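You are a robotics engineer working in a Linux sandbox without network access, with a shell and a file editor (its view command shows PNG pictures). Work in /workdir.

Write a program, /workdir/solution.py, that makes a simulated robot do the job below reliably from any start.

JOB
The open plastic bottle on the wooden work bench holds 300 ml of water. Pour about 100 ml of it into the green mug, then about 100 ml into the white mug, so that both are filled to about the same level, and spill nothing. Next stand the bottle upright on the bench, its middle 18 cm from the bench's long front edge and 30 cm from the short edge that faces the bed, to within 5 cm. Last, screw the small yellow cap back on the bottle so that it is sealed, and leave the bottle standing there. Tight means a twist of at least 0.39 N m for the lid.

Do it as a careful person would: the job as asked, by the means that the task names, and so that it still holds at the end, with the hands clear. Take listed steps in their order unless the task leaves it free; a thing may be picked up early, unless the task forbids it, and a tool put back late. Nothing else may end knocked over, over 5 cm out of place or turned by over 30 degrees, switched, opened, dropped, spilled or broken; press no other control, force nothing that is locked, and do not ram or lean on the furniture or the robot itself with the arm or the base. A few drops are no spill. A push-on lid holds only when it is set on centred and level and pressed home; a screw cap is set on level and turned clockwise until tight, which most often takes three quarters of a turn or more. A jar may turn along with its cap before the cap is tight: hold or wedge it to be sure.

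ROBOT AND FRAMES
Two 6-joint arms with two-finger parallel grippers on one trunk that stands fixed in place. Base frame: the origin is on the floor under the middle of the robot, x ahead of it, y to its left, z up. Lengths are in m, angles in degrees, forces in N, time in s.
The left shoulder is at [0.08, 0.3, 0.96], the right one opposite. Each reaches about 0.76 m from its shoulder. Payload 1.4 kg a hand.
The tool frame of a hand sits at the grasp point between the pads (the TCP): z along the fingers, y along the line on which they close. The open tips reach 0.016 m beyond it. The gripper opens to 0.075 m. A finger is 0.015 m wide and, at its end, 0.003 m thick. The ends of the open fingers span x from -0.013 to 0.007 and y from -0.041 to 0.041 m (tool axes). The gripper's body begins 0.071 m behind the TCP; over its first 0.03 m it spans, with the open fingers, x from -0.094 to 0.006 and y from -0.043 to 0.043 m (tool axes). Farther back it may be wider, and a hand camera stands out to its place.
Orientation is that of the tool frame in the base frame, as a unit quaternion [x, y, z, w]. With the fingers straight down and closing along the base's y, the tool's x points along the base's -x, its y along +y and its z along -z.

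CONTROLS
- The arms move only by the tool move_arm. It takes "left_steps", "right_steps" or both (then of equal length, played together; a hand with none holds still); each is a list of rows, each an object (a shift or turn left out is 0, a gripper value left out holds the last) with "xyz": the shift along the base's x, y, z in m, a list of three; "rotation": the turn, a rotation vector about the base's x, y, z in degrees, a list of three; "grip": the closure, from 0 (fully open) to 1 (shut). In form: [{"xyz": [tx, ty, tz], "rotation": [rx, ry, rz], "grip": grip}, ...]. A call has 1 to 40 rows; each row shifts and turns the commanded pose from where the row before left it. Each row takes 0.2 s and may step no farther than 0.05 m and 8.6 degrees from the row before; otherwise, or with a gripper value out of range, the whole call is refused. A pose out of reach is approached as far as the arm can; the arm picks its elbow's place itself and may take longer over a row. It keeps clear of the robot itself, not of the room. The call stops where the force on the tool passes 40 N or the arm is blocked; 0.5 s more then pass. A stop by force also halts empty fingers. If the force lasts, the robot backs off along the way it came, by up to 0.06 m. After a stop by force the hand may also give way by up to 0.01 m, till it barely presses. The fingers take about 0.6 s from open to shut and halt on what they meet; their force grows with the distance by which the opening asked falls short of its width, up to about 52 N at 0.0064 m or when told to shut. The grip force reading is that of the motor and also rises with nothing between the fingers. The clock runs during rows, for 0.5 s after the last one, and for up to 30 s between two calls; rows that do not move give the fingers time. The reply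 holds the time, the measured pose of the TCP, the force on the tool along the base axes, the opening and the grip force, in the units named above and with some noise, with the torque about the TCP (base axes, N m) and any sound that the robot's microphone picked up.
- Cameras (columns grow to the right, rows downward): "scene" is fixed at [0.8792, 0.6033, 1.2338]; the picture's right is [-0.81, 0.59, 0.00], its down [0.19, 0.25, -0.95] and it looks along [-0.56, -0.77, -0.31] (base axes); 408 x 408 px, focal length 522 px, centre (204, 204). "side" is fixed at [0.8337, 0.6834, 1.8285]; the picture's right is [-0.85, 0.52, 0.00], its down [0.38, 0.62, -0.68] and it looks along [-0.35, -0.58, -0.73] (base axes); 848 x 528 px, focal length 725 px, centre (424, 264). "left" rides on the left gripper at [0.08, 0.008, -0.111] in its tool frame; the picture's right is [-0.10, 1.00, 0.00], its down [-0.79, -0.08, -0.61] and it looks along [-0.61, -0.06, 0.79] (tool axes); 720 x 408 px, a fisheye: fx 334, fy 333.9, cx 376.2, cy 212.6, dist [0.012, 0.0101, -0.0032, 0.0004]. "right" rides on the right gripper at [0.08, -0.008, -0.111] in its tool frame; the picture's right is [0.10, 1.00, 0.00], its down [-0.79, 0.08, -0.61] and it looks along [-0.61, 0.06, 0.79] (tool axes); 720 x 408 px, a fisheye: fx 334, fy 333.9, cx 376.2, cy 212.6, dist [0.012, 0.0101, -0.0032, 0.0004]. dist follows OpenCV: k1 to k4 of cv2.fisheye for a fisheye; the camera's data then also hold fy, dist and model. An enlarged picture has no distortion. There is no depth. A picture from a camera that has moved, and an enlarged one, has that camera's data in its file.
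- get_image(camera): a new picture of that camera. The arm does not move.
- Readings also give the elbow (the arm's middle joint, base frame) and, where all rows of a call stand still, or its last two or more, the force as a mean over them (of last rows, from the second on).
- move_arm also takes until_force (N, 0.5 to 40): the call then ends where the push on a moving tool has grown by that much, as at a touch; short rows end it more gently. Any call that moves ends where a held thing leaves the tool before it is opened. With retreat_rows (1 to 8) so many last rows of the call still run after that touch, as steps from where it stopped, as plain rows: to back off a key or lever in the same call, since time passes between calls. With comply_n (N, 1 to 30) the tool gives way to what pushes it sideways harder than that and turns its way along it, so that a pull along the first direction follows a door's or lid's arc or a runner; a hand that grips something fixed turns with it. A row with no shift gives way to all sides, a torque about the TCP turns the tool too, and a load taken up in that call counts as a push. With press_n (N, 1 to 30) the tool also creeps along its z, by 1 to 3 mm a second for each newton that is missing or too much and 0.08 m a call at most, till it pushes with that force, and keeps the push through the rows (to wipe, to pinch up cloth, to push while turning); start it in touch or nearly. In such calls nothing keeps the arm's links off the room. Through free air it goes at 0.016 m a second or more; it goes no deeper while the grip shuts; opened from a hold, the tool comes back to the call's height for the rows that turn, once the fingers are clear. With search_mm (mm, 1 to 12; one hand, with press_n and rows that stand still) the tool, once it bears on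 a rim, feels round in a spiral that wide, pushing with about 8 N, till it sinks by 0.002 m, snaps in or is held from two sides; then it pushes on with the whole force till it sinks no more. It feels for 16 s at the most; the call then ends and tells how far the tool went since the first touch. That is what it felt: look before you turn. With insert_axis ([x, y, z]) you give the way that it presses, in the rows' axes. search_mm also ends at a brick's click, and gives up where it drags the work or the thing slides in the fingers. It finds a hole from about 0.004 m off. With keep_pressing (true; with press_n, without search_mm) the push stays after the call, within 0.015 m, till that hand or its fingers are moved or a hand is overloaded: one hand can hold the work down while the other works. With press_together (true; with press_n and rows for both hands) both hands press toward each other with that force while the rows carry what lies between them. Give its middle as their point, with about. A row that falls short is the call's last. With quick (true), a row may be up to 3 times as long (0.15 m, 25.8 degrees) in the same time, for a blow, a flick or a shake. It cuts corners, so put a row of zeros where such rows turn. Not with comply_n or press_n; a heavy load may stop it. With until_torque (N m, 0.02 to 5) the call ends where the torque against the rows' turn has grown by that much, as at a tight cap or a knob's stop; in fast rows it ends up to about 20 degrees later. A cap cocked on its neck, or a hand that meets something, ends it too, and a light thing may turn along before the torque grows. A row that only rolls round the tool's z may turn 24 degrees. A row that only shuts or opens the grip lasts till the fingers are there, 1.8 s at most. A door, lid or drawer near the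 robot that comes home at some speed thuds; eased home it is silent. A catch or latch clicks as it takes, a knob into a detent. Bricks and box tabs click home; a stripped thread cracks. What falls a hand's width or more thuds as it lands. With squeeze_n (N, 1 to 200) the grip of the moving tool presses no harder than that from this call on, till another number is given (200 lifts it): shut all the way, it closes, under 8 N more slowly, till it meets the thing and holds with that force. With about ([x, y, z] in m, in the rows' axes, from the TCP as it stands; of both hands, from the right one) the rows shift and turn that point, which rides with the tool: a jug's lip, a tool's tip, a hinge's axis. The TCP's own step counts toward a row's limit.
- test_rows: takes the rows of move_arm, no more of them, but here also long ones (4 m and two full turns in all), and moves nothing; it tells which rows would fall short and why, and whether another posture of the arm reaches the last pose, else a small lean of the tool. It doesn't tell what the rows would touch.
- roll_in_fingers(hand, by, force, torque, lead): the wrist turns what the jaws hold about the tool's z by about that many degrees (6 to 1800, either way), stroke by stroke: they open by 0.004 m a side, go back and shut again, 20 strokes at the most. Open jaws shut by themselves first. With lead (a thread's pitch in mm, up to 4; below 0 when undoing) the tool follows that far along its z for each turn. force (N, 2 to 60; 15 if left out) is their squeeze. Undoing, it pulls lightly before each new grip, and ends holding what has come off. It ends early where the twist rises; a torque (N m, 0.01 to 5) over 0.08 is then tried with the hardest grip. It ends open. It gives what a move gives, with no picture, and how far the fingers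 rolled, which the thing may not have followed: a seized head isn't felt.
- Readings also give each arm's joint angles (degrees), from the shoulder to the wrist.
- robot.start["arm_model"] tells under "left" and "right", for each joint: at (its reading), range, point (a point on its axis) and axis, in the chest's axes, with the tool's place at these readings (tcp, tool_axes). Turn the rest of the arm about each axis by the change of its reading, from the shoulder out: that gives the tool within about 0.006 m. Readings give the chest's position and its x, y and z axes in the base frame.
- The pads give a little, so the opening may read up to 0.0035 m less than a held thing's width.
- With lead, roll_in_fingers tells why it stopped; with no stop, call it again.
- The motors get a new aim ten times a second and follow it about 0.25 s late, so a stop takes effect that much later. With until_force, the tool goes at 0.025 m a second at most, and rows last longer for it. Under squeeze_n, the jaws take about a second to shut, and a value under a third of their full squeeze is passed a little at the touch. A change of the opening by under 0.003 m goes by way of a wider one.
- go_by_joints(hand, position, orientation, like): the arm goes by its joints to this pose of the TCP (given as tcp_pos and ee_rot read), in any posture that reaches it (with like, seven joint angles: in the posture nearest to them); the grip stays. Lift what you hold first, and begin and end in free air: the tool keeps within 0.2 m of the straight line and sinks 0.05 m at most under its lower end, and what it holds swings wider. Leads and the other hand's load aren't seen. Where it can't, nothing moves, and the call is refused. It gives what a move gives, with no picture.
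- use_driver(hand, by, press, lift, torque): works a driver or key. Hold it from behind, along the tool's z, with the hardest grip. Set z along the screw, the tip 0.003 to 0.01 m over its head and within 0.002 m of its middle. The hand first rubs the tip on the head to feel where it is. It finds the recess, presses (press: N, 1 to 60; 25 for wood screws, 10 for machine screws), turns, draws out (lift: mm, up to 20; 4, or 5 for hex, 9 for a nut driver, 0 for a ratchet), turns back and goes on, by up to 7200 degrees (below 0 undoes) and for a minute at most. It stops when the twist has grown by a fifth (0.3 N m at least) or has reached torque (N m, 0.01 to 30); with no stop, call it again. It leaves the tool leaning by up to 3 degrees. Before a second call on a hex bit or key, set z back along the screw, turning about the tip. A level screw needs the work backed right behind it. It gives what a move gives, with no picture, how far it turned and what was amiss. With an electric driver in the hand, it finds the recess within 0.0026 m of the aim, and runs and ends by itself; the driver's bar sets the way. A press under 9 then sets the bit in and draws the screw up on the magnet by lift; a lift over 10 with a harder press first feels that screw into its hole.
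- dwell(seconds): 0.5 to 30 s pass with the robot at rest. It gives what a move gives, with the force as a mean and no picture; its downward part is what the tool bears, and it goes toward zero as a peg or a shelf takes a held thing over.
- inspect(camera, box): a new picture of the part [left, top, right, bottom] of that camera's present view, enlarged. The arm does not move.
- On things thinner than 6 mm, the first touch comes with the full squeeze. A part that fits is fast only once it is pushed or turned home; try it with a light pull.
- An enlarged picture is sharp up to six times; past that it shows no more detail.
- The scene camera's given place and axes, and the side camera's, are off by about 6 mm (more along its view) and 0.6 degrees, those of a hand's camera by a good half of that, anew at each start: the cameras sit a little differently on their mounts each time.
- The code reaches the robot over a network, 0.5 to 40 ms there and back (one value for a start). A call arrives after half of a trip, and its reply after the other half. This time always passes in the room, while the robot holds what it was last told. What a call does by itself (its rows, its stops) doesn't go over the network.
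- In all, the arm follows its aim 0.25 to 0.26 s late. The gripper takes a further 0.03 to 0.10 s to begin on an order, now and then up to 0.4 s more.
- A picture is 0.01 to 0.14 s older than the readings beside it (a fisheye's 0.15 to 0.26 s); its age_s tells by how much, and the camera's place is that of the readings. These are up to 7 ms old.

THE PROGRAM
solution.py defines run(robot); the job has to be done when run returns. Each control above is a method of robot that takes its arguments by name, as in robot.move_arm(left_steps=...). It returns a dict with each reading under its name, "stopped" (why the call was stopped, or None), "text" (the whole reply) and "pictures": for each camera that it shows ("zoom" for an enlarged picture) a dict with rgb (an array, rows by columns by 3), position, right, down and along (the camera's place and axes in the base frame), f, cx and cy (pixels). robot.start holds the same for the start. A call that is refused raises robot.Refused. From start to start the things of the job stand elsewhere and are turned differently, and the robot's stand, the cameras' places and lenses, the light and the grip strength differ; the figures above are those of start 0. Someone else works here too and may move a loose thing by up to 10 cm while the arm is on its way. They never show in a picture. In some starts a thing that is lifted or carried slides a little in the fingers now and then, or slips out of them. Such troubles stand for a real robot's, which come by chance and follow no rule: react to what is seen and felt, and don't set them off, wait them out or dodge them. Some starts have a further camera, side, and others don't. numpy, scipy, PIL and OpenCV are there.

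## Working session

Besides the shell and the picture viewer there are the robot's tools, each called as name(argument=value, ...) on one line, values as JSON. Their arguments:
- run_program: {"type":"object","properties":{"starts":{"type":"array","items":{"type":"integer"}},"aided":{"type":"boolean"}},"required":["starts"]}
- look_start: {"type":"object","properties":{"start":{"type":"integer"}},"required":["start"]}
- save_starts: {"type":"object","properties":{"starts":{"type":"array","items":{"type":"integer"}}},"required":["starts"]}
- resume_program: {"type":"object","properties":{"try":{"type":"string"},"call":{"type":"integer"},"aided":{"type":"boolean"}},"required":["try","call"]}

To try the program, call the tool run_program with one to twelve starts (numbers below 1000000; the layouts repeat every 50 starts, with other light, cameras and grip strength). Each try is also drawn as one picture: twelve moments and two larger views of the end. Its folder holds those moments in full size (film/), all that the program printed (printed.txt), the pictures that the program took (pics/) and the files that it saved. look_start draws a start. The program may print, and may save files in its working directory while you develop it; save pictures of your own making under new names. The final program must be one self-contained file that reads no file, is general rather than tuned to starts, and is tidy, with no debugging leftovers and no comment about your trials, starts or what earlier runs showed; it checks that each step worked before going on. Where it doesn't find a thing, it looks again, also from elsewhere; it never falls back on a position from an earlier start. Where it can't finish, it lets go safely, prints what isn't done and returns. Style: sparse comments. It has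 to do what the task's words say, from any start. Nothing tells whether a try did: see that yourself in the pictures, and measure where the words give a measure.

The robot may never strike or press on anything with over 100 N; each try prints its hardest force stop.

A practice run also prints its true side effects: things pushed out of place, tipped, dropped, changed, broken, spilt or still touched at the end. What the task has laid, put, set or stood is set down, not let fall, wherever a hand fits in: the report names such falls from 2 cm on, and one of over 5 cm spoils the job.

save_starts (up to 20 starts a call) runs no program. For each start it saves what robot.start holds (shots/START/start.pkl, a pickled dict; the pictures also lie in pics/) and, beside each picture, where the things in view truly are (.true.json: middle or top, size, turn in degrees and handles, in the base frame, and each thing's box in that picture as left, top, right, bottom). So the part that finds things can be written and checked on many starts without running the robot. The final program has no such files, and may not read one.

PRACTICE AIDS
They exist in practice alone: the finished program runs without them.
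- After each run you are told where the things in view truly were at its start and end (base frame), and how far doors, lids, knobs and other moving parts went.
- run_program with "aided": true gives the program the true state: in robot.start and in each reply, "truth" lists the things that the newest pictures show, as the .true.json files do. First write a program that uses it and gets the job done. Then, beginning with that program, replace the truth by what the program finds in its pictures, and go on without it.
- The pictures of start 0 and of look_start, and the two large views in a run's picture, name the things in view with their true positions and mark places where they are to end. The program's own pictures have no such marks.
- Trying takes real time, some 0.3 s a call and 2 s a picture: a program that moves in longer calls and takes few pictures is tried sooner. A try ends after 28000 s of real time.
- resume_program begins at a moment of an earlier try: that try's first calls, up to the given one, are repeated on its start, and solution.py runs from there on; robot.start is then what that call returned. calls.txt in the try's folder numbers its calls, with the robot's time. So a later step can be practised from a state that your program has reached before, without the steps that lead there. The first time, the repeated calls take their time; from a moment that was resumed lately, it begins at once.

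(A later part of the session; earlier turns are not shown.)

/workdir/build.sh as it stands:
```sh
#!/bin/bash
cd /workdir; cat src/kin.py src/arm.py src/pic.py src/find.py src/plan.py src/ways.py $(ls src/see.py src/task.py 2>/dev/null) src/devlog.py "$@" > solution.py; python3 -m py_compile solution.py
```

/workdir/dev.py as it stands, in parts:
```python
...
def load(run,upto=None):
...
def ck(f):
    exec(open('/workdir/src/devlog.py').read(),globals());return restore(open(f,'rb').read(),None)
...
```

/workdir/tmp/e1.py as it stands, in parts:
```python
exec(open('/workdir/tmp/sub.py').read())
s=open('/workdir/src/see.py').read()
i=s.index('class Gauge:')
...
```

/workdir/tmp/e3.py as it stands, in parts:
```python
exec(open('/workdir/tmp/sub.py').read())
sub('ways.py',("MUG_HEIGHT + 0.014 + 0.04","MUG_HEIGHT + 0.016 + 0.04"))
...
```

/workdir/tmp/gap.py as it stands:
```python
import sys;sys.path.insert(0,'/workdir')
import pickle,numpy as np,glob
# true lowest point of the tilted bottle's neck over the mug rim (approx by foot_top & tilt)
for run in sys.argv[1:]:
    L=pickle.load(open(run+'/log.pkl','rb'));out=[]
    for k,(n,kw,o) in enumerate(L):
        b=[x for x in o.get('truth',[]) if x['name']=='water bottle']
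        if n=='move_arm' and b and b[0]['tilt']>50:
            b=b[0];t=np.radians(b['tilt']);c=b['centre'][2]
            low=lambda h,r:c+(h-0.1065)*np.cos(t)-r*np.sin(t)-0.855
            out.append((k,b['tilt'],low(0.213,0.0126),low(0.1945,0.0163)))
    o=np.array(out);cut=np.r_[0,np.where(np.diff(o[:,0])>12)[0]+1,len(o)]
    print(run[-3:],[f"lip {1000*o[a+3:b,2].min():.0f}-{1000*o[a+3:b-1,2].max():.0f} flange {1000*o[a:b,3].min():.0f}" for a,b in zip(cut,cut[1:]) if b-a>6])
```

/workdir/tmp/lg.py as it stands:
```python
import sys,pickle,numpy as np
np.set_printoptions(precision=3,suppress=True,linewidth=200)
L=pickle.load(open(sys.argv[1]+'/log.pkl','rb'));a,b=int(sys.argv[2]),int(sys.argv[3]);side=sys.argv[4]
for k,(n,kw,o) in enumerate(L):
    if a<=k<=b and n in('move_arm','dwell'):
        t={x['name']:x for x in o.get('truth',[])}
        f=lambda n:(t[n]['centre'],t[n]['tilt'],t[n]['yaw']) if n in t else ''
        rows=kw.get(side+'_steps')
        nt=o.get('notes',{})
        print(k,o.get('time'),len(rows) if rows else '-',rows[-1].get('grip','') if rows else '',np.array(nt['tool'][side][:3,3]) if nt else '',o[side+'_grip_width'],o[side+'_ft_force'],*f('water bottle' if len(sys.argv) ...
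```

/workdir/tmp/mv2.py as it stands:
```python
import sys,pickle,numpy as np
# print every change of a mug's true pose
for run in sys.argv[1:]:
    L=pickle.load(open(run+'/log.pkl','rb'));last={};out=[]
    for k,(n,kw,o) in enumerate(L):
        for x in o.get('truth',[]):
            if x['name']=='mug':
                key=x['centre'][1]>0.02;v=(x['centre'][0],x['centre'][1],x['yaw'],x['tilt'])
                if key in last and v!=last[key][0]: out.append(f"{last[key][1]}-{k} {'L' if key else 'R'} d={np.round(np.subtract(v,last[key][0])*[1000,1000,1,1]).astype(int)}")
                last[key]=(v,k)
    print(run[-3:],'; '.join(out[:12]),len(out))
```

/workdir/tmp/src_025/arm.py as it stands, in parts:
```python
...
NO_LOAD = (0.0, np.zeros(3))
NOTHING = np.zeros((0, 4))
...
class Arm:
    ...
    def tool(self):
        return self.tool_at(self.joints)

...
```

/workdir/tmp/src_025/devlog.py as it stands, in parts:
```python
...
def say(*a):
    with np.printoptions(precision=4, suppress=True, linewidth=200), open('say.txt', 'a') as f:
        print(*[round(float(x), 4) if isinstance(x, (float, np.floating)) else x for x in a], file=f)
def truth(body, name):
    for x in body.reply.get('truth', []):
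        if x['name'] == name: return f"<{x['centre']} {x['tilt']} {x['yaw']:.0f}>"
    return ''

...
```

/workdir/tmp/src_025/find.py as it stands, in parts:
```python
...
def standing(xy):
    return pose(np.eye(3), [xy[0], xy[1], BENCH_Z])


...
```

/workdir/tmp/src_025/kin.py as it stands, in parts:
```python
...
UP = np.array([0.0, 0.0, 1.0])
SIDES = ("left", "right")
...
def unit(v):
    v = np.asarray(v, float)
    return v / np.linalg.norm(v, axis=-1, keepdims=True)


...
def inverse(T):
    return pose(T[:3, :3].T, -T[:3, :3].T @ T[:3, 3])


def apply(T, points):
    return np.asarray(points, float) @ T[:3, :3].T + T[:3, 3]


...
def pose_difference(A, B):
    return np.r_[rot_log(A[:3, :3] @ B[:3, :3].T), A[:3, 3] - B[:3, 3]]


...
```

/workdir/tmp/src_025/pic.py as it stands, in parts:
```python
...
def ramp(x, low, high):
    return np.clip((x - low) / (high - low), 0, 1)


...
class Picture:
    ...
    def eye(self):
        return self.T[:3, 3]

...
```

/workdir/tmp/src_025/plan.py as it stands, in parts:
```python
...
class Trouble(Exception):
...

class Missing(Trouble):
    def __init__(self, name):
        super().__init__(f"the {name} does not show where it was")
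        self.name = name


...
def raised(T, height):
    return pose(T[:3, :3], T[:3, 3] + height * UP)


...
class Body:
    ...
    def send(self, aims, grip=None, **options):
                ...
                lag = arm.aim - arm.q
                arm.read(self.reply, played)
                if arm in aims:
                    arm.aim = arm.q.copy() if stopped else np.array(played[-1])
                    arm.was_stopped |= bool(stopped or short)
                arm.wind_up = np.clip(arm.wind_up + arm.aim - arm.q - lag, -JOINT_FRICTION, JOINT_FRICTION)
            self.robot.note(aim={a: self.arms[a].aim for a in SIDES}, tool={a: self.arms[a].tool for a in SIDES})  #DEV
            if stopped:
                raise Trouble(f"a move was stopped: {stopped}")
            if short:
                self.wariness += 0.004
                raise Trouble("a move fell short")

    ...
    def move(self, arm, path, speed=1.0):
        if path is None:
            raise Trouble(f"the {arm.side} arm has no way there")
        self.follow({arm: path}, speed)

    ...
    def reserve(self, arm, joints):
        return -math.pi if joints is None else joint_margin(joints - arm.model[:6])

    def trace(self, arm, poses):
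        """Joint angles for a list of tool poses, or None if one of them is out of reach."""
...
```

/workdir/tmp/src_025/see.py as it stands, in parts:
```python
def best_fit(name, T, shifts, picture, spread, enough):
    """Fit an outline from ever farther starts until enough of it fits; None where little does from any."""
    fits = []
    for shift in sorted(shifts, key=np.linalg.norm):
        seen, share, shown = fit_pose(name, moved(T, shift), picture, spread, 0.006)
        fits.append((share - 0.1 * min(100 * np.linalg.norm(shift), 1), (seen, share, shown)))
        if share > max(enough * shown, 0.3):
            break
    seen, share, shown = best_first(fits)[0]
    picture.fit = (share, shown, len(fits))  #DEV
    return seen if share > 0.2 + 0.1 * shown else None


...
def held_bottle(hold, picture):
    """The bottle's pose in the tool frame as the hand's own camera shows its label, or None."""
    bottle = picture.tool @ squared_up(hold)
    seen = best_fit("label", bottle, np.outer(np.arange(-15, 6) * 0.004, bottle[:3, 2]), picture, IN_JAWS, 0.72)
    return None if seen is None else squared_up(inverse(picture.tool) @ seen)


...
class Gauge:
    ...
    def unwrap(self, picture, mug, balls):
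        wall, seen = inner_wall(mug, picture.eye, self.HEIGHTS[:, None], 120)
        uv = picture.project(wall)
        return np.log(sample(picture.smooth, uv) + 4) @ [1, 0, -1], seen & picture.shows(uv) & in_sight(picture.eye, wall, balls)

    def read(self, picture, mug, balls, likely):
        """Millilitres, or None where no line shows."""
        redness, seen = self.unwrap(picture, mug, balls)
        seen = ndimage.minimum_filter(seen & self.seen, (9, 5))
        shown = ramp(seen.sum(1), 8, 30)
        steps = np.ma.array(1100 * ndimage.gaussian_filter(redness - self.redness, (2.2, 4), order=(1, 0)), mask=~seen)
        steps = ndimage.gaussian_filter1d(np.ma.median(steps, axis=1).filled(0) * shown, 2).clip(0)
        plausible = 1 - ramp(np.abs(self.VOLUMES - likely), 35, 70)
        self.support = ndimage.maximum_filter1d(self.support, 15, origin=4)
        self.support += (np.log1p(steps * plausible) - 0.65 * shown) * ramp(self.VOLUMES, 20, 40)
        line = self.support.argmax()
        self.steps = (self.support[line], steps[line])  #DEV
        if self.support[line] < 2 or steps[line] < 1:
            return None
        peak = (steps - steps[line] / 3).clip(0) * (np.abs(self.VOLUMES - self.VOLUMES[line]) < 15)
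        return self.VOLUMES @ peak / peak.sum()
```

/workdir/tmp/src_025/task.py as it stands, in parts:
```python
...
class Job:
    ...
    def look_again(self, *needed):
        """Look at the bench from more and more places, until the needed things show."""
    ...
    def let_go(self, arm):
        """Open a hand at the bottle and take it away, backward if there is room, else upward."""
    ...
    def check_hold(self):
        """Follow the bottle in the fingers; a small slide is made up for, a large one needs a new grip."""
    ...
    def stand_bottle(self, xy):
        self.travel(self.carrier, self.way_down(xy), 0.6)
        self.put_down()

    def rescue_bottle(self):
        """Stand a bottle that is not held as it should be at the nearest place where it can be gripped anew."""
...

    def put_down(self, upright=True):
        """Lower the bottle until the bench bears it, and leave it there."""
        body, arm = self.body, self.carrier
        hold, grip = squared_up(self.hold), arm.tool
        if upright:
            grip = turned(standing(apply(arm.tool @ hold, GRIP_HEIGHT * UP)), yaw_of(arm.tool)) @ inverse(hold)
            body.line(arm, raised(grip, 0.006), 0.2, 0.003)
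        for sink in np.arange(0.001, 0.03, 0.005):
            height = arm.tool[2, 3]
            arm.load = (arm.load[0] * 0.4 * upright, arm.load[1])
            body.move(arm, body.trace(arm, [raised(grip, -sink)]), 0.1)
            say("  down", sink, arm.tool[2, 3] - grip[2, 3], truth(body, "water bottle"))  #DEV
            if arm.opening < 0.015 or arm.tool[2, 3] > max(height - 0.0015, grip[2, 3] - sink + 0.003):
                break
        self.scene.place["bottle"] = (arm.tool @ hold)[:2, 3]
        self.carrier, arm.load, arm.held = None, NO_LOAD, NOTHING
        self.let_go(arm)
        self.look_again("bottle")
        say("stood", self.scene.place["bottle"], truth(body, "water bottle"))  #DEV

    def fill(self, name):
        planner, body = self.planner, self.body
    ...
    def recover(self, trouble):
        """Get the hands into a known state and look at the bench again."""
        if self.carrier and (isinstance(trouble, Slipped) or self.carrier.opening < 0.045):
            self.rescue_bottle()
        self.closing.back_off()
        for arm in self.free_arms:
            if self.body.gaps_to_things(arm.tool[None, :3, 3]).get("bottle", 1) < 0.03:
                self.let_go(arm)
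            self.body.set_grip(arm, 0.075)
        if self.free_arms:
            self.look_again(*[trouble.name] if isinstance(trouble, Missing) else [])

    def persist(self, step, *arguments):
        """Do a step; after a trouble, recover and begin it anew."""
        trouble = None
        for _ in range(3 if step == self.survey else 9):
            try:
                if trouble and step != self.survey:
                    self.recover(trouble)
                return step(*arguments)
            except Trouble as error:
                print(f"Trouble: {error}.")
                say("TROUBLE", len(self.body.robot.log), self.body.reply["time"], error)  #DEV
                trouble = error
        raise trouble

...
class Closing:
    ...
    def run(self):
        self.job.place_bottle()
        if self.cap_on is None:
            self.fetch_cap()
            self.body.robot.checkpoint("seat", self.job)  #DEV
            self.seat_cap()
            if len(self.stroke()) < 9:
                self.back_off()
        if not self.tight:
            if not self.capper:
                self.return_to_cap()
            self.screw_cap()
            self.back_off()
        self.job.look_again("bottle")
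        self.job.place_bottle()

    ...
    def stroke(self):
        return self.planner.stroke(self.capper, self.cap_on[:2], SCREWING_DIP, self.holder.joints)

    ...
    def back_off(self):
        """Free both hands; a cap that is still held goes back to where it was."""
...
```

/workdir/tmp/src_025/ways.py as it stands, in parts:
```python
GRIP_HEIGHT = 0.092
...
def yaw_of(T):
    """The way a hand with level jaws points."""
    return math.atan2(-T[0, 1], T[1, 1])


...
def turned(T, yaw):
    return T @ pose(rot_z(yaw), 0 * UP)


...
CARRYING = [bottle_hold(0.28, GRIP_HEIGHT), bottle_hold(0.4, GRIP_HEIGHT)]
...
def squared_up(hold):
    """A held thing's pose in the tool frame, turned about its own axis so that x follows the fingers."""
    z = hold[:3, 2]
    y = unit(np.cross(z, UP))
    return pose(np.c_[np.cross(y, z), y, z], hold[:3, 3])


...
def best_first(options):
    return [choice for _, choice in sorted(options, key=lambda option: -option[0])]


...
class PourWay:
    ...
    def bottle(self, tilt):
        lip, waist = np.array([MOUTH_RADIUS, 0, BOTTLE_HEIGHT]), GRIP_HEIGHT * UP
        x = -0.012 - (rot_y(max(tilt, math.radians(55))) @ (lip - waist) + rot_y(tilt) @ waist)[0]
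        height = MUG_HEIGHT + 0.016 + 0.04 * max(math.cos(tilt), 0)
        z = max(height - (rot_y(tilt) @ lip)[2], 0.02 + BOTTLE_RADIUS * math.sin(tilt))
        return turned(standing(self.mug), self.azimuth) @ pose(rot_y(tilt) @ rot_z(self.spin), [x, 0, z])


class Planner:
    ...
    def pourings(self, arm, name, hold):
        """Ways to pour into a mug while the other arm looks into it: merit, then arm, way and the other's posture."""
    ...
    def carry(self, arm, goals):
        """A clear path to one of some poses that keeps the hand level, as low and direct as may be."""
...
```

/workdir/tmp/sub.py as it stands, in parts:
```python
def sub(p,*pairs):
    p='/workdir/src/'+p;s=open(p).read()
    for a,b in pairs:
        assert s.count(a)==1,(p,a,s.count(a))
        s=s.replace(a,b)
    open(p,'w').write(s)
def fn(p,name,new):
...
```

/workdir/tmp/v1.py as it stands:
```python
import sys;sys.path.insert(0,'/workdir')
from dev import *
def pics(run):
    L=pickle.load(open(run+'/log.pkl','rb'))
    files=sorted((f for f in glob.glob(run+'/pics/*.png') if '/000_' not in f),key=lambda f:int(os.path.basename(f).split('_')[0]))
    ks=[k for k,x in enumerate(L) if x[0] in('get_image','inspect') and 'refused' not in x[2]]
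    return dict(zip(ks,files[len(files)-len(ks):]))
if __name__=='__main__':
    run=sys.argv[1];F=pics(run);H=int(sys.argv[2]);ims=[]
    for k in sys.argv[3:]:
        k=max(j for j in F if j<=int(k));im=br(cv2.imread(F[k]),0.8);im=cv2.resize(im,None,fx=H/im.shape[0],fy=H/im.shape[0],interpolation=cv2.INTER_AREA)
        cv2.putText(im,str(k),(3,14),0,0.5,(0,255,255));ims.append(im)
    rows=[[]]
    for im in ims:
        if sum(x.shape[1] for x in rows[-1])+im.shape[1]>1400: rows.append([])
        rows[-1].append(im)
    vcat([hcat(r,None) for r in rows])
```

```bash
cd /workdir; cat > tmp/e4.py <<'E'
exec(open('/workdir/tmp/sub.py').read())
s=open('/workdir/src/see.py').read()
i=s.index('    def read(self')
s=s[:i]+'''    @staticmethod
    def profile(redness, seen):
        steps = np.ma.array(1100 * ndimage.gaussian_filter(redness, (2.2, 4), order=(1, 0)), mask=~seen)
        return ndimage.gaussian_filter1d(np.ma.median(steps, axis=1).filled(0) * ramp(seen.sum(1), 8, 30), 2)

    def read(self, picture, mug, balls, likely):
        """Millilitres, or None where no line shows that is both new and sharp."""
        redness, seen = self.unwrap(picture, mug, balls)
        seen = ndimage.minimum_filter(seen & self.seen, (9, 5))
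        present, new = self.profile(redness, seen), self.profile(redness - self.redness, seen)
        steps = np.minimum(new, present - ndimage.median_filter(present, 41)).clip(0)
        plausible = 1 - ramp(np.abs(self.VOLUMES - likely), 35, 70)
        self.support = ndimage.maximum_filter1d(self.support, 15, origin=4)
        self.support += (np.log1p(steps * plausible) - 0.45 * ramp(seen.sum(1), 8, 30)) * ramp(self.VOLUMES, 20, 40)
        line = self.support.argmax()
        self.steps = (self.support[line], steps[line])  #DEV
        if self.support[line] < 1.6 or steps[line] < 1:
            return None
        peak = (steps - steps[line] / 3).clip(0) * (np.abs(self.VOLUMES - self.VOLUMES[line]) < 15)
        return self.VOLUMES @ peak / peak.sum()
'''
open('/workdir/src/see.py','w').write(s)
E
python3 tmp/e4.py; ./build.sh; python3 tmp/mv2.py runs/025_start* | grep -v " 0$"; python3 tmp/gap.py runs/025_start*; awk '/^stood/{f=1} f' runs/025_start201/say.txt | grep -vE "^  (level|review|turn)" | cut -c1-200 | head -64
```

```text
218 97-98 L d=[0 0 1 0]; 101-102 L d=[ 0  0 -1  0]; 103-104 L d=[0 0 1 0]; 108-109 L d=[ 0  0 -1  0] 4
222 116-117 L d=[0 1 0 0]; 126-127 L d=[-1  0 -1  0] 2
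201 ['lip 13-19 flange 7', 'lip 7-15 flange 2']
209 ['lip 13-16 flange 8', 'lip 13-20 flange 10']
212 ['lip 17-22 flange 12', 'lip 6-16 flange 4']
213 ['lip 13-19 flange 8', 'lip 4-15 flange 2']
214 ['lip 14-19 flange 9', 'lip 14-21 flange 11']
215 ['lip 15-22 flange 9', 'lip 15-19 flange 11']
216 ['lip 7-18 flange 2', 'lip 14-18 flange 10']
217 ['lip 15-22 flange 11', 'lip 14-19 flange 11']
218 ['lip 15-21 flange 11', 'lip 9-18 flange 5', 'lip 12-15 flange 7']
220 ['lip 14-21 flange 10', 'lip 4-18 flange -0']
222 ['lip 10-20 flange 5', 'lip 5-16 flange -0']
248 ['lip 15-20 flange 11', 'lip 12-16 flange 8']
stood [0.4327 0.0163] <[0.435, 0.017, 0.866] 0 -59>
  sight label [0.4327 0.0163 0.76  ] [0.4336 0.0151 0.7628] 0.7812 1.0 1
  sight label [0.4332 0.0155 0.76  ] [0.4332 0.0151 0.7624] 0.7031 1.0 1
grip left 0.0584 30.6 <[0.435, 0.017, 0.867] 0 -59>
  hold 173 0.6406 0.75 1 False 0.0015 0.7241 0.0584 [0.4322 0.0139 0.8678] 0.7241 <[0.435, 0.017, 0.867] 0 -59>
  hold 175 0.6406 0.75 1 False 0.0014 0.8203 0.0584 [0.4313 0.0149 0.8822] 1.3379 <[0.434, 0.017, 0.881] 1 -59>
fill white mug left [250.  45.]
  hold 177 0.3125 0.4062 7 True 0.0195 1.5802 0.0592 [ 0.4524 -0.0432  0.9195] 0.536 <[0.452, -0.038, 0.867] 3 -66>
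TROUBLE 177 200.6 the bottle has slipped in the fingers
  hold 179 0.3438 0.4062 1 True 0.0242 4.7628 0.0588 [ 0.4633 -0.0492  0.9226] 2.0696 <[0.462, -0.043, 0.867] 2 -54>
TROUBLE 182 208.2 a move was stopped: stopped in row 1 (left hand): the arm was blocked; the commanded pose is now the measured one
fill white mug left [250.  60.]
  hold 186 0.7344 0.8438 14 True 0.0177 11.5679 0.0588 [ 0.4663 -0.1002  0.8803] 1.5697 <[0.465, -0.091, 0.869] 12 -62>
TROUBLE 186 218.6 the bottle has slipped in the fingers
  down 0.001 0.0144 <[0.466, -0.092, 0.869] 11 -62>
stood [ 0.4536 -0.0681] <[0.455, -0.068, 0.866] 0 -71>
  sight label [ 0.4536 -0.0681  0.76  ] [ 0.4549 -0.0696  0.7631] 0.7656 1.0 1
  sight label [ 0.4544 -0.0691  0.76  ] [ 0.455  -0.0706  0.7636] 0.6562 1.0 1
grip left 0.0595 29.3 <[0.456, -0.067, 0.867] 0 -70>
  hold 239 0.7031 0.7656 1 True 0.0024 0.9991 0.0595 [ 0.4537 -0.0691  0.8676] 1.1578 <[0.456, -0.067, 0.867] 0 -70>
  hold 241 0.6562 0.7656 1 False 0.0002 0.1946 0.0595 [ 0.4519 -0.0681  0.8846] 1.3649 <[0.454, -0.066, 0.882] 1 -70>
fill white mug left [250.  45.]
  hold 243 0.6875 0.7656 1 False 0.0003 0.1961 0.0595 [ 0.4518 -0.0992  0.8961] 1.5337 <[0.453, -0.097, 0.893] 2 -92>
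  hold 248 0.5938 0.7656 1 False 0.0003 0.2484 0.0595 [ 0.4519 -0.1071  0.8767] 53.6749 <[0.454, -0.106, 0.872] 53 -81>
  hold 251 0.6406 0.7656 1 False 0.0003 0.3124 0.0595 [ 0.456  -0.0983  0.8662] 71.1043 <[0.458, -0.097, 0.861] 71 -64>
  hold 254 0.6719 0.7656 1 False 0.0001 0.1285 0.0595 [ 0.4569 -0.0974  0.8737] 80.5659 <[0.459, -0.096, 0.868] 81 -47>
  hold 263 0.6562 0.7656 1 False 0.0003 0.2062 0.0595 [ 0.456  -0.0971  0.8794] 87.0839 <[0.459, -0.096, 0.874] 87 -30>
  hold 272 0.625 0.7656 1 False 0.0002 0.1411 0.0595 [ 0.4555 -0.0986  0.8809] 89.0347 <[0.458, -0.097, 0.875] 89 -24>
  hold 281 0.625 0.7656 1 False 0.0002 0.1304 0.0595 [ 0.4558 -0.0991  0.8849] 90.9865 <[0.458, -0.098, 0.879] 91 -18>
  hold 290 0.625 0.7656 1 False 0.0003 0.2208 0.0595 [ 0.4567 -0.0995  0.8869] 91.6244 <[0.459, -0.098, 0.881] 92 -16>
  hold 325 0.625 0.7656 1 False 0.0 0.1136 0.0595 [ 0.461  -0.0447  0.8936] 1.0569 <[0.463, -0.042, 0.892] 2 -68>
  down 0.001 0.0038 <[0.461, -0.041, 0.868] 1 -68>
  down 0.006 0.0023 <[0.461, -0.041, 0.867] 1 -68>
stood [ 0.4607 -0.043 ] <[0.463, -0.042, 0.866] 0 -68>
  sight label [ 0.4607 -0.043   0.76  ] [ 0.4667 -0.0388  0.7571] 0.7031 1.0 1
  sight label [ 0.4654 -0.0402  0.76  ] [ 0.4676 -0.0399  0.7567] 0.7344 1.0 3
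grip right 0.0592 28.7 <[0.463, -0.042, 0.866] 0 -68>
  sight cap [0.6373 0.0308 0.76  ] [0.6381 0.0285 0.7621] 0.775 1.0 1
descend [-0.744  -0.3211  0.4756 -1.0561  4.3389 -0.8828] [-23.7744  66.334  -29.7959   8.6934  -1.3928  -0.6981]
cap left 0.0304 [0.0089 0.     0.0173] 42.0 <[0.642, 0.034, 0.767] 0 -90>
  sight ring [ 0.4675 -0.04    0.76  ] [ 0.4621 -0.0426  0.765 ] 0.8125 1.0 4
  sight cap [ 0.4621 -0.0438  0.9914] [ 0.4611 -0.0442  0.9913] 0.6125 0.75 8
  sight ring [ 0.4623 -0.043   0.7648] [ 0.4617 -0.0429  0.7652] 0.8125 1.0 1
hover [ 0.4617 -0.0426  0.9822] <[0.463, -0.043, 0.984] 0 -125> <[0.463, -0.042, 0.867] 0 -68>
press [ 0.4597 -0.0417  0.9776] <[0.461, -0.042, 0.979] 0 -125> <[0.463, -0.042, 0.866] 0 -68>
  sight ring [ 0.4618 -0.0429  0.7652] [ 0.4585 -0.0398  0.7659] 0.7344 1.0 1
seat 0.0 0.0066 [ 0.4586 -0.039   0.9712] <[0.461, -0.038, 0.973] 0 -124> <[0.461, -0.038, 0.867] 0 -67>
  sight label [ 0.4675 -0.04    0.76  ] [ 0.4608 -0.0393  0.7618] 0.7188 1.0 2
  sight label [ 0.4608 -0.0397  0.76  ] [ 0.4602 -0.0397  0.762 ] 0.6719 1.0 1
grip left 0.0588 28.9 <[0.461, -0.038, 0.867] 0 -67>
TROUBLE 425 473.2 the right arm has no clear way
  sight label [ 0.4601 -0.0396  0.76  ] [ 0.4588 -0.038   0.762 ] 0.8125 1.0 1
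  sight label [ 0.4589 -0.0384  0.76  ] [ 0.4585 -0.0386  0.762 ] 0.7969 1.0 1
grip left 0.0584 29.2 <[0.46, -0.037, 0.867] 0 -64>
  sight capped neck [ 0.4585 -0.0384  0.7648] [ 0.4627 -0.0385  0.7611] 0.7812 1.0 1
  regrip [ 0.4624 -0.0397  0.9642] 0.0304 51.8 <[0.461, -0.038, 0.973] 0 -121>
  sight capped neck [ 0.4624 -0.0397  0.7612] [ 0.4633 -0.0382  0.7609] 0.7188 1.0 1
  regrip [ 0.4629 -0.0397  0.9641] 0.0304 51.9 <[0.461, -0.038, 0.972] 0 166>
  sight capped neck [ 0.4629 -0.0397  0.7611] [ 0.4637 -0.0383  0.7607] 0.7188 1.0 1
  regrip [ 0.4633 -0.0396  0.9639] 0.0301 51.5 <[0.462, -0.038, 0.971] 0 91>
  sight capped neck [ 0.4633 -0.0396  0.7609] [ 0.4646 -0.0382  0.7607] 0.75 1.0 1
  regrip [ 0.4641 -0.0396  0.9639] 0.0301 51.9 <[0.462, -0.038, 0.971] 0 18>
```

```bash
cd /workdir; python3 tmp/v1.py runs/025_start201 340 175 177 179 183 186 ; python3 tmp/lg.py runs/025_start201 174 192 left "water bottle" | cut -c1-220
```

```text
175 200.6 6  [ 0.455 -0.047  0.885] 0.0592 [-3.0, 2.6, 0.9] [0.452, -0.038, 0.867] 3 -66.0 
177 203.2 9  [ 0.467 -0.052  0.884] 0.0588 [-0.2, 1.4, 4.1] [0.462, -0.043, 0.867] 2 -54.0 
179 206.2 12  [ 0.478 -0.06   0.883] 0.0588 [-2.4, 2.1, 5.1] [0.472, -0.052, 0.867] 2 -55.0 
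180 207.0 1  [ 0.477 -0.059  0.881] 0.0588 [-1.0, 2.1, 8.0] [0.471, -0.051, 0.867] 1 -55.0 
181 208.2 1  [ 0.477 -0.059  0.884] 0.0588 [1.2, 0.6, -0.1] [0.471, -0.05, 0.867] 1 -54.0 stopped in row 1 (left hand): the arm was blocked; the commanded pose is now the measured one
182 209.2 -  [ 0.477 -0.059  0.884] 0.0588 [-0.9, 0.4, -0.4] [0.471, -0.05, 0.867] 1 -54.0 
184 218.6 10  [ 0.471 -0.104  0.884] 0.0588 [-2.1, 4.2, 3.2] [0.465, -0.091, 0.869] 12 -62.0 
186 220.8 7  [ 0.472 -0.105  0.885] 0.0588 [-0.2, 0.0, 1.1] [0.466, -0.093, 0.869] 12 -62.0 
187 221.5 1  [ 0.472 -0.105  0.885] 0.0588 [-1.4, 0.1, 1.1] [0.465, -0.092, 0.869] 11 -62.0 
188 222.3 1  [ 0.472 -0.105  0.884] 0.0588 [-1.4, 0.1, 4.2] [0.466, -0.092, 0.869] 11 -62.0 
189 223.0 1  [ 0.472 -0.105  0.884] 0.0588 [-2.1, 0.7, 2.2] [0.466, -0.092, 0.869] 11 -62.0 
190 223.8 1  [ 0.472 -0.104  0.883] 0.0588 [-1.3, 0.6, 3.9] [0.466, -0.092, 0.869] 11 -62.0 
191 224.6 1  [ 0.472 -0.104  0.882] 0.0588 [-1.1, -0.1, 4.7] [0.466, -0.092, 0.869] 11 -62.0 
192 225.8 1  [ 0.472 -0.104  0.883] 0.0584 [-0.4, 0.5, 3.2] [0.466, -0.091, 0.869] 11 -62.0 
```

View /workdir/tmp/m.png

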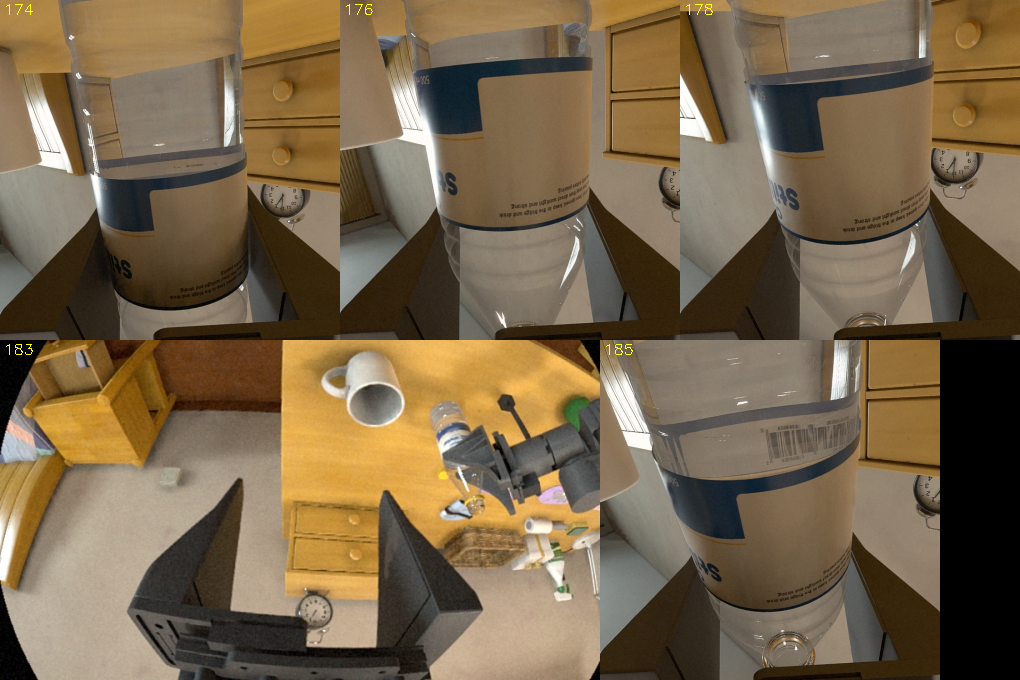

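```bash
cd /workdir; cat > tmp/e5.py <<'E'
exec(open('/workdir/tmp/sub.py').read())
sub('see.py',("max(enough * shown, 0.3)","max(enough * shown, 0.47)"),("np.arange(-15, 6) * 0.004","np.arange(-15, 5) * 0.004"))
sub('plan.py',('''class Missing(Trouble):''','''class Blocked(Trouble):
    pass


class Missing(Trouble):'''),('raise Trouble(f"a move was stopped','raise Blocked(f"a move was stopped'))
fn('task.py','put_down','''    def put_down(self, upright=True):
        """Lower the bottle until the bench bears it, and leave it there."""
        body, arm = self.body, self.carrier
        hold, grip = squared_up(self.hold), arm.tool
        with suppress(Blocked):
            if upright:
                grip = turned(standing(apply(arm.tool @ hold, GRIP_HEIGHT * UP)), yaw_of(arm.tool)) @ inverse(hold)
                body.line(arm, raised(grip, 0.006), 0.2, 0.003)
            for sink in np.arange(0.001, 0.03, 0.005):
                height = arm.tool[2, 3]
                arm.load = (arm.load[0] * 0.4 * upright, arm.load[1])
                body.move(arm, body.trace(arm, [raised(grip, -sink)]), 0.1)
                say("  down", sink, arm.tool[2, 3] - grip[2, 3], truth(body, "water bottle"))  #DEV
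                if arm.opening < 0.015 or arm.tool[2, 3] > max(height - 0.0015, grip[2, 3] - sink + 0.003):
                    break
        self.scene.place["bottle"] = (arm.tool @ hold)[:2, 3]
        self.carrier, arm.load, arm.held = None, NO_LOAD, NOTHING
        self.let_go(arm)
        self.look_again("bottle")
        say("stood", self.scene.place["bottle"], truth(body, "water bottle"))  #DEV
''')
sub('task.py',('''        if self.carrier and (isinstance(trouble, Slipped) or self.carrier.opening < 0.045):
            self.rescue_bottle()
''','''        if self.carrier and isinstance(trouble, Slipped):
            self.rescue_bottle()
        elif self.carrier:
            self.check_hold()
'''),('''            if len(self.stroke()) < 9:
                self.back_off()
''','''            if len(self.stroke()) < 9:
                self.back_off()
                self.job.look_again("bottle")
'''),("3 if step == self.survey else 9","3 if step == self.survey else 12"))
E
python3 tmp/e5.py; ./build.sh; sed -n '/def put_down/,/def fill/p' src/task.py | tail -5; cat tmp/mc0.txt tmp/mc1.txt | awk '{n[$1]++; if($9+$11==0){f[$1]++; print} else if($9+$11<4) m[$1]++} END{for(k in n) print k,n[k],"none",f[k]+0,"few",m[k]+0}'
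```

```text
        self.let_go(arm)
        self.look_again("bottle")
        say("stood", self.scene.place["bottle"], truth(body, "water bottle"))  #DEV

    def fill(self, name):
0 100 none 0 few 0
1 100 none 0 few 5
2 100 none 0 few 1
```

```bash
cd /workdir; grep TROUBLE runs/024_start204/say.txt; cat > tmp/t31.py <<'E'
import sys;sys.path.insert(0,'/workdir')
import dev
from dev import *
for run,k in (('runs/024_start209',252),('runs/024_start204',int(sys.argv[1]))):
    job=ck(glob.glob(run+'/ck_step2_*')[0]);dev.say=lambda *a:0
    L=pickle.load(open(run+'/log.pkl','rb'));arms=job.body.arms
    o=[x[2] for x in L[:k] if x[0]=='move_arm'][-1];n=[x[2]['notes'] for x in L[:k] if 'state' in x[2].get('notes',{})][-1]
    for a in SIDES: arms[a].read(o);arms[a].load,arms[a].held,arms[a].play=n['state'][a]
    job.scene.place=n['place'];arm=[a for a in arms.values() if len(a.held)][0]
    z=unit(arm.held[-1,:3]-arm.held[0,:3]);hold=np.eye(4);hold[:3,2]=z;hold[:3,3]=arm.held[0,:3]-0.027*z;hold=squared_up(hold)
    print(arm.side,pose_difference(hold,CARRYING[0])*[57,57,57,1000,1000,1000],deg(yaw_of(arm.tool)),deg(job.body.reserve(arm,arm.joints)),n['place'])
    for h in (hold,CARRYING[0]):
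        W=job.planner.pourings(arm,'white mug',h);print(len(W),[(round(deg(w.azimuth)),round(deg(w.spin)),bool(job.planner.carry(arm,[w.bottle(0)@inverse(h)]))) for _,w,v in best_first(W)[:5]])
E
python3 tmp/t31.py $(grep "this grip" runs/024_start204/say.txt | awk '{print $2}')
```

```text
TROUBLE 76 92.9 the green mug does not show where it was
TROUBLE 207 239.7 this grip gives no way to pour into the white mug
right [-0.     0.295  0.07   1.502  0.109 -1.801] 71.61918072050081 50.04694917576144 {'green mug': array([0.399, 0.198]), 'white mug': array([ 0.519, -0.235]), 'cap': array([0.685, 0.028])}
16 [(330, 45, True), (340, 45, True), (350, 45, True), (320, 45, True), (310, 45, True)]
16 [(330, 45, True), (340, 45, True), (350, 45, True), (320, 45, True), (310, 45, True)]
left [-0.    -0.443 -0.112 -0.142 -0.174  0.209] -32.59708565237003 33.789235103472315 {'green mug': array([0.431, 0.257]), 'white mug': array([ 0.471, -0.258]), 'cap': array([0.638, 0.029])}
0 []
0 []
```

```bash
cd /workdir; grep -B9 -A22 "this grip" runs/024_start209/say.txt | cut -c1-170; python3 tmp/lg.py runs/024_start209 246 256 right "water bottle" | cut -c1-150
```

```text
  down 0.006 -0.0003 <[0.473, 0.069, 0.867] 0 -51>
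  review 217 2 (0.87, 2) (0.82, 3) (0.67, 7) (0.88, 3)
stood [0.4716 0.0645] <[0.473, 0.068, 0.866] 0 -51>
  review 221 2 (0.89, 0) (0.87, 1) (0.68, 1) (0.88, 1)
  sight label [0.4716 0.0645 0.76  ] [0.4722 0.0699 0.7612] 0.7812 1.0 1
  sight label [0.4718 0.0683 0.76  ] [0.4726 0.0695 0.7609] 0.7031 1.0 1
grip right 0.0592 33.3 <[0.473, 0.068, 0.867] 0 -51>
  hold 250 0.7969 0.8125 1 False 0.002 0.4231 0.0592 [0.4724 0.0702 0.8681] 0.4231 <[0.473, 0.068, 0.867] 0 -51>
  hold 252 0.6875 0.8438 6 True 0.0111 0.4778 0.059 [0.4717 0.0692 0.8716] 0.4353 <[0.473, 0.067, 0.87] 1 -53>
TROUBLE 252 261.1 this grip gives no way to pour into the white mug
  down 0.001 0.002 <[0.472, 0.066, 0.867] 1 -53>
  down 0.006 0.0013 <[0.472, 0.066, 0.867] 1 -53>
  review 261 2 (0.87, 1) (0.82, 3) (0.67, 7) (0.87, 2)
stood [0.4713 0.0617] <[0.473, 0.066, 0.866] 0 -53>
  review 265 2 (0.87, 0) (0.86, 2) (0.69, 1) (0.88, 2)
  sight label [0.4713 0.0617 0.76  ] [0.4718 0.0674 0.7611] 0.8906 1.0 1
  sight label [0.4713 0.0658 0.76  ] [0.4718 0.0677 0.761 ] 0.7188 1.0 1
grip right 0.0595 31.9 <[0.473, 0.066, 0.866] 0 -53>
  hold 291 0.7344 0.8125 1 False 0.001 0.9203 0.0595 [0.4711 0.0683 0.8669] 0.9203 <[0.473, 0.066, 0.866] 0 -53>
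  hold 294 0.7188 0.8125 1 False 0.0009 0.9717 0.0595 [0.4702 0.0676 0.8863] 1.1743 <[0.472, 0.066, 0.885] 0 -53>
fill white mug right [340.  45.]
  hold 296 0.7344 0.8125 1 False 0.0013 0.5932 0.0595 [0.4511 0.0056 0.8829] 1.3123 <[0.452, 0.004, 0.882] 1 -64>
  hold 299 0.7031 0.8125 1 False 0.0013 0.6614 0.0595 [ 0.4344 -0.0612  0.8843] 1.3745 <[0.435, -0.063, 0.884] 1 -76>
  hold 302 0.6719 0.8125 1 False 0.0008 1.055 0.0595 [ 0.421  -0.1263  0.8828] 1.8051 <[0.422, -0.128, 0.883] 0 -87>
  hold 305 0.7188 0.8125 1 False 0.001 0.764 0.0595 [ 0.4082 -0.1912  0.8865] 1.0715 <[0.409, -0.193, 0.887] 1 -98>
  hold 310 0.6875 0.8125 1 False 0.0017 0.6285 0.0595 [ 0.4177 -0.1967  0.869 ] 54.5531 <[0.419, -0.198, 0.868] 54 -104>
  hold 313 0.5469 0.7812 21 True 0.0007 1.684 0.0592 [ 0.406  -0.1944  0.8621] 71.171 <[0.408, -0.196, 0.86] 70 -108>
  hold 316 0.6562 0.7812 1 False 0.0012 2.3617 0.0592 [ 0.4055 -0.1934  0.8724] 81.8938 <[0.407, -0.195, 0.871] 81 -109>
  level 319 335.9 86.3687 86.2099 None 0.0034 [ 0.0007 -0.0014 -0.0016] <[0.409, -0.195, 0.876] 85 -109>
  level 321 336.7 86.8687 86.8305 None 0.0023 [ 0.0008 -0.0014 -0.0009] <[0.409, -0.195, 0.876] 86 -109>
  level 323 337.7 87.3687 87.4663 None 0.0032 [ 0.0008 -0.0004 -0.0002] <[0.409, -0.196, 0.876] 86 -110>
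  level 325 338.4 87.8687 87.9756 None 0.0032 [ 0.0014 -0.0005 -0.0002] <[0.408, -0.196, 0.877] 87 -110>
246 256.6 1  [0.474 0.078 0.85 ] 0.075 [-0.8, -1.0, -2.5] [0.473, 0.068, 0.866] 0 -51.0 
247 257.3 1  [0.475 0.079 0.852] 0.075 [-1.8, -1.7, -1.4] [0.473, 0.068, 0.866] 0 -51.0 
248 259.0 2 1.0 [0.476 0.079 0.853] 0.0592 [-1.2, 0.0, 0.0] [0.473, 0.068, 0.867] 0 -51.0 
250 261.1 5  [0.475 0.078 0.869] 0.059 [0.2, 0.0, -3.2] [0.473, 0.067, 0.87] 1 -53.0 
252 262.0 1  [0.474 0.078 0.868] 0.059 [-0.1, 0.9, -3.0] [0.472, 0.067, 0.869] 0 -53.0 
253 264.1 8  [0.474 0.077 0.866] 0.059 [-1.6, -1.5, 0.1] [0.472, 0.066, 0.867] 1 -53.0 
254 265.4 4  [0.475 0.077 0.865] 0.059 [1.0, 1.3, 0.4] [0.472, 0.066, 0.867] 1 -53.0 
255 266.1 1  [0.475 0.077 0.866] 0.059 [2.7, 1.1, -1.7] [0.472, 0.066, 0.867] 1 -53.0 
256 267.2 2 0.0 [0.475 0.077 0.866] 0.075 [1.8, 1.0, -1.0] [0.473, 0.066, 0.866] 0 -53.0 
```

```bash
cd /workdir; ./build.sh; cp -r src tmp/src_026
```

```text
(no output)
```

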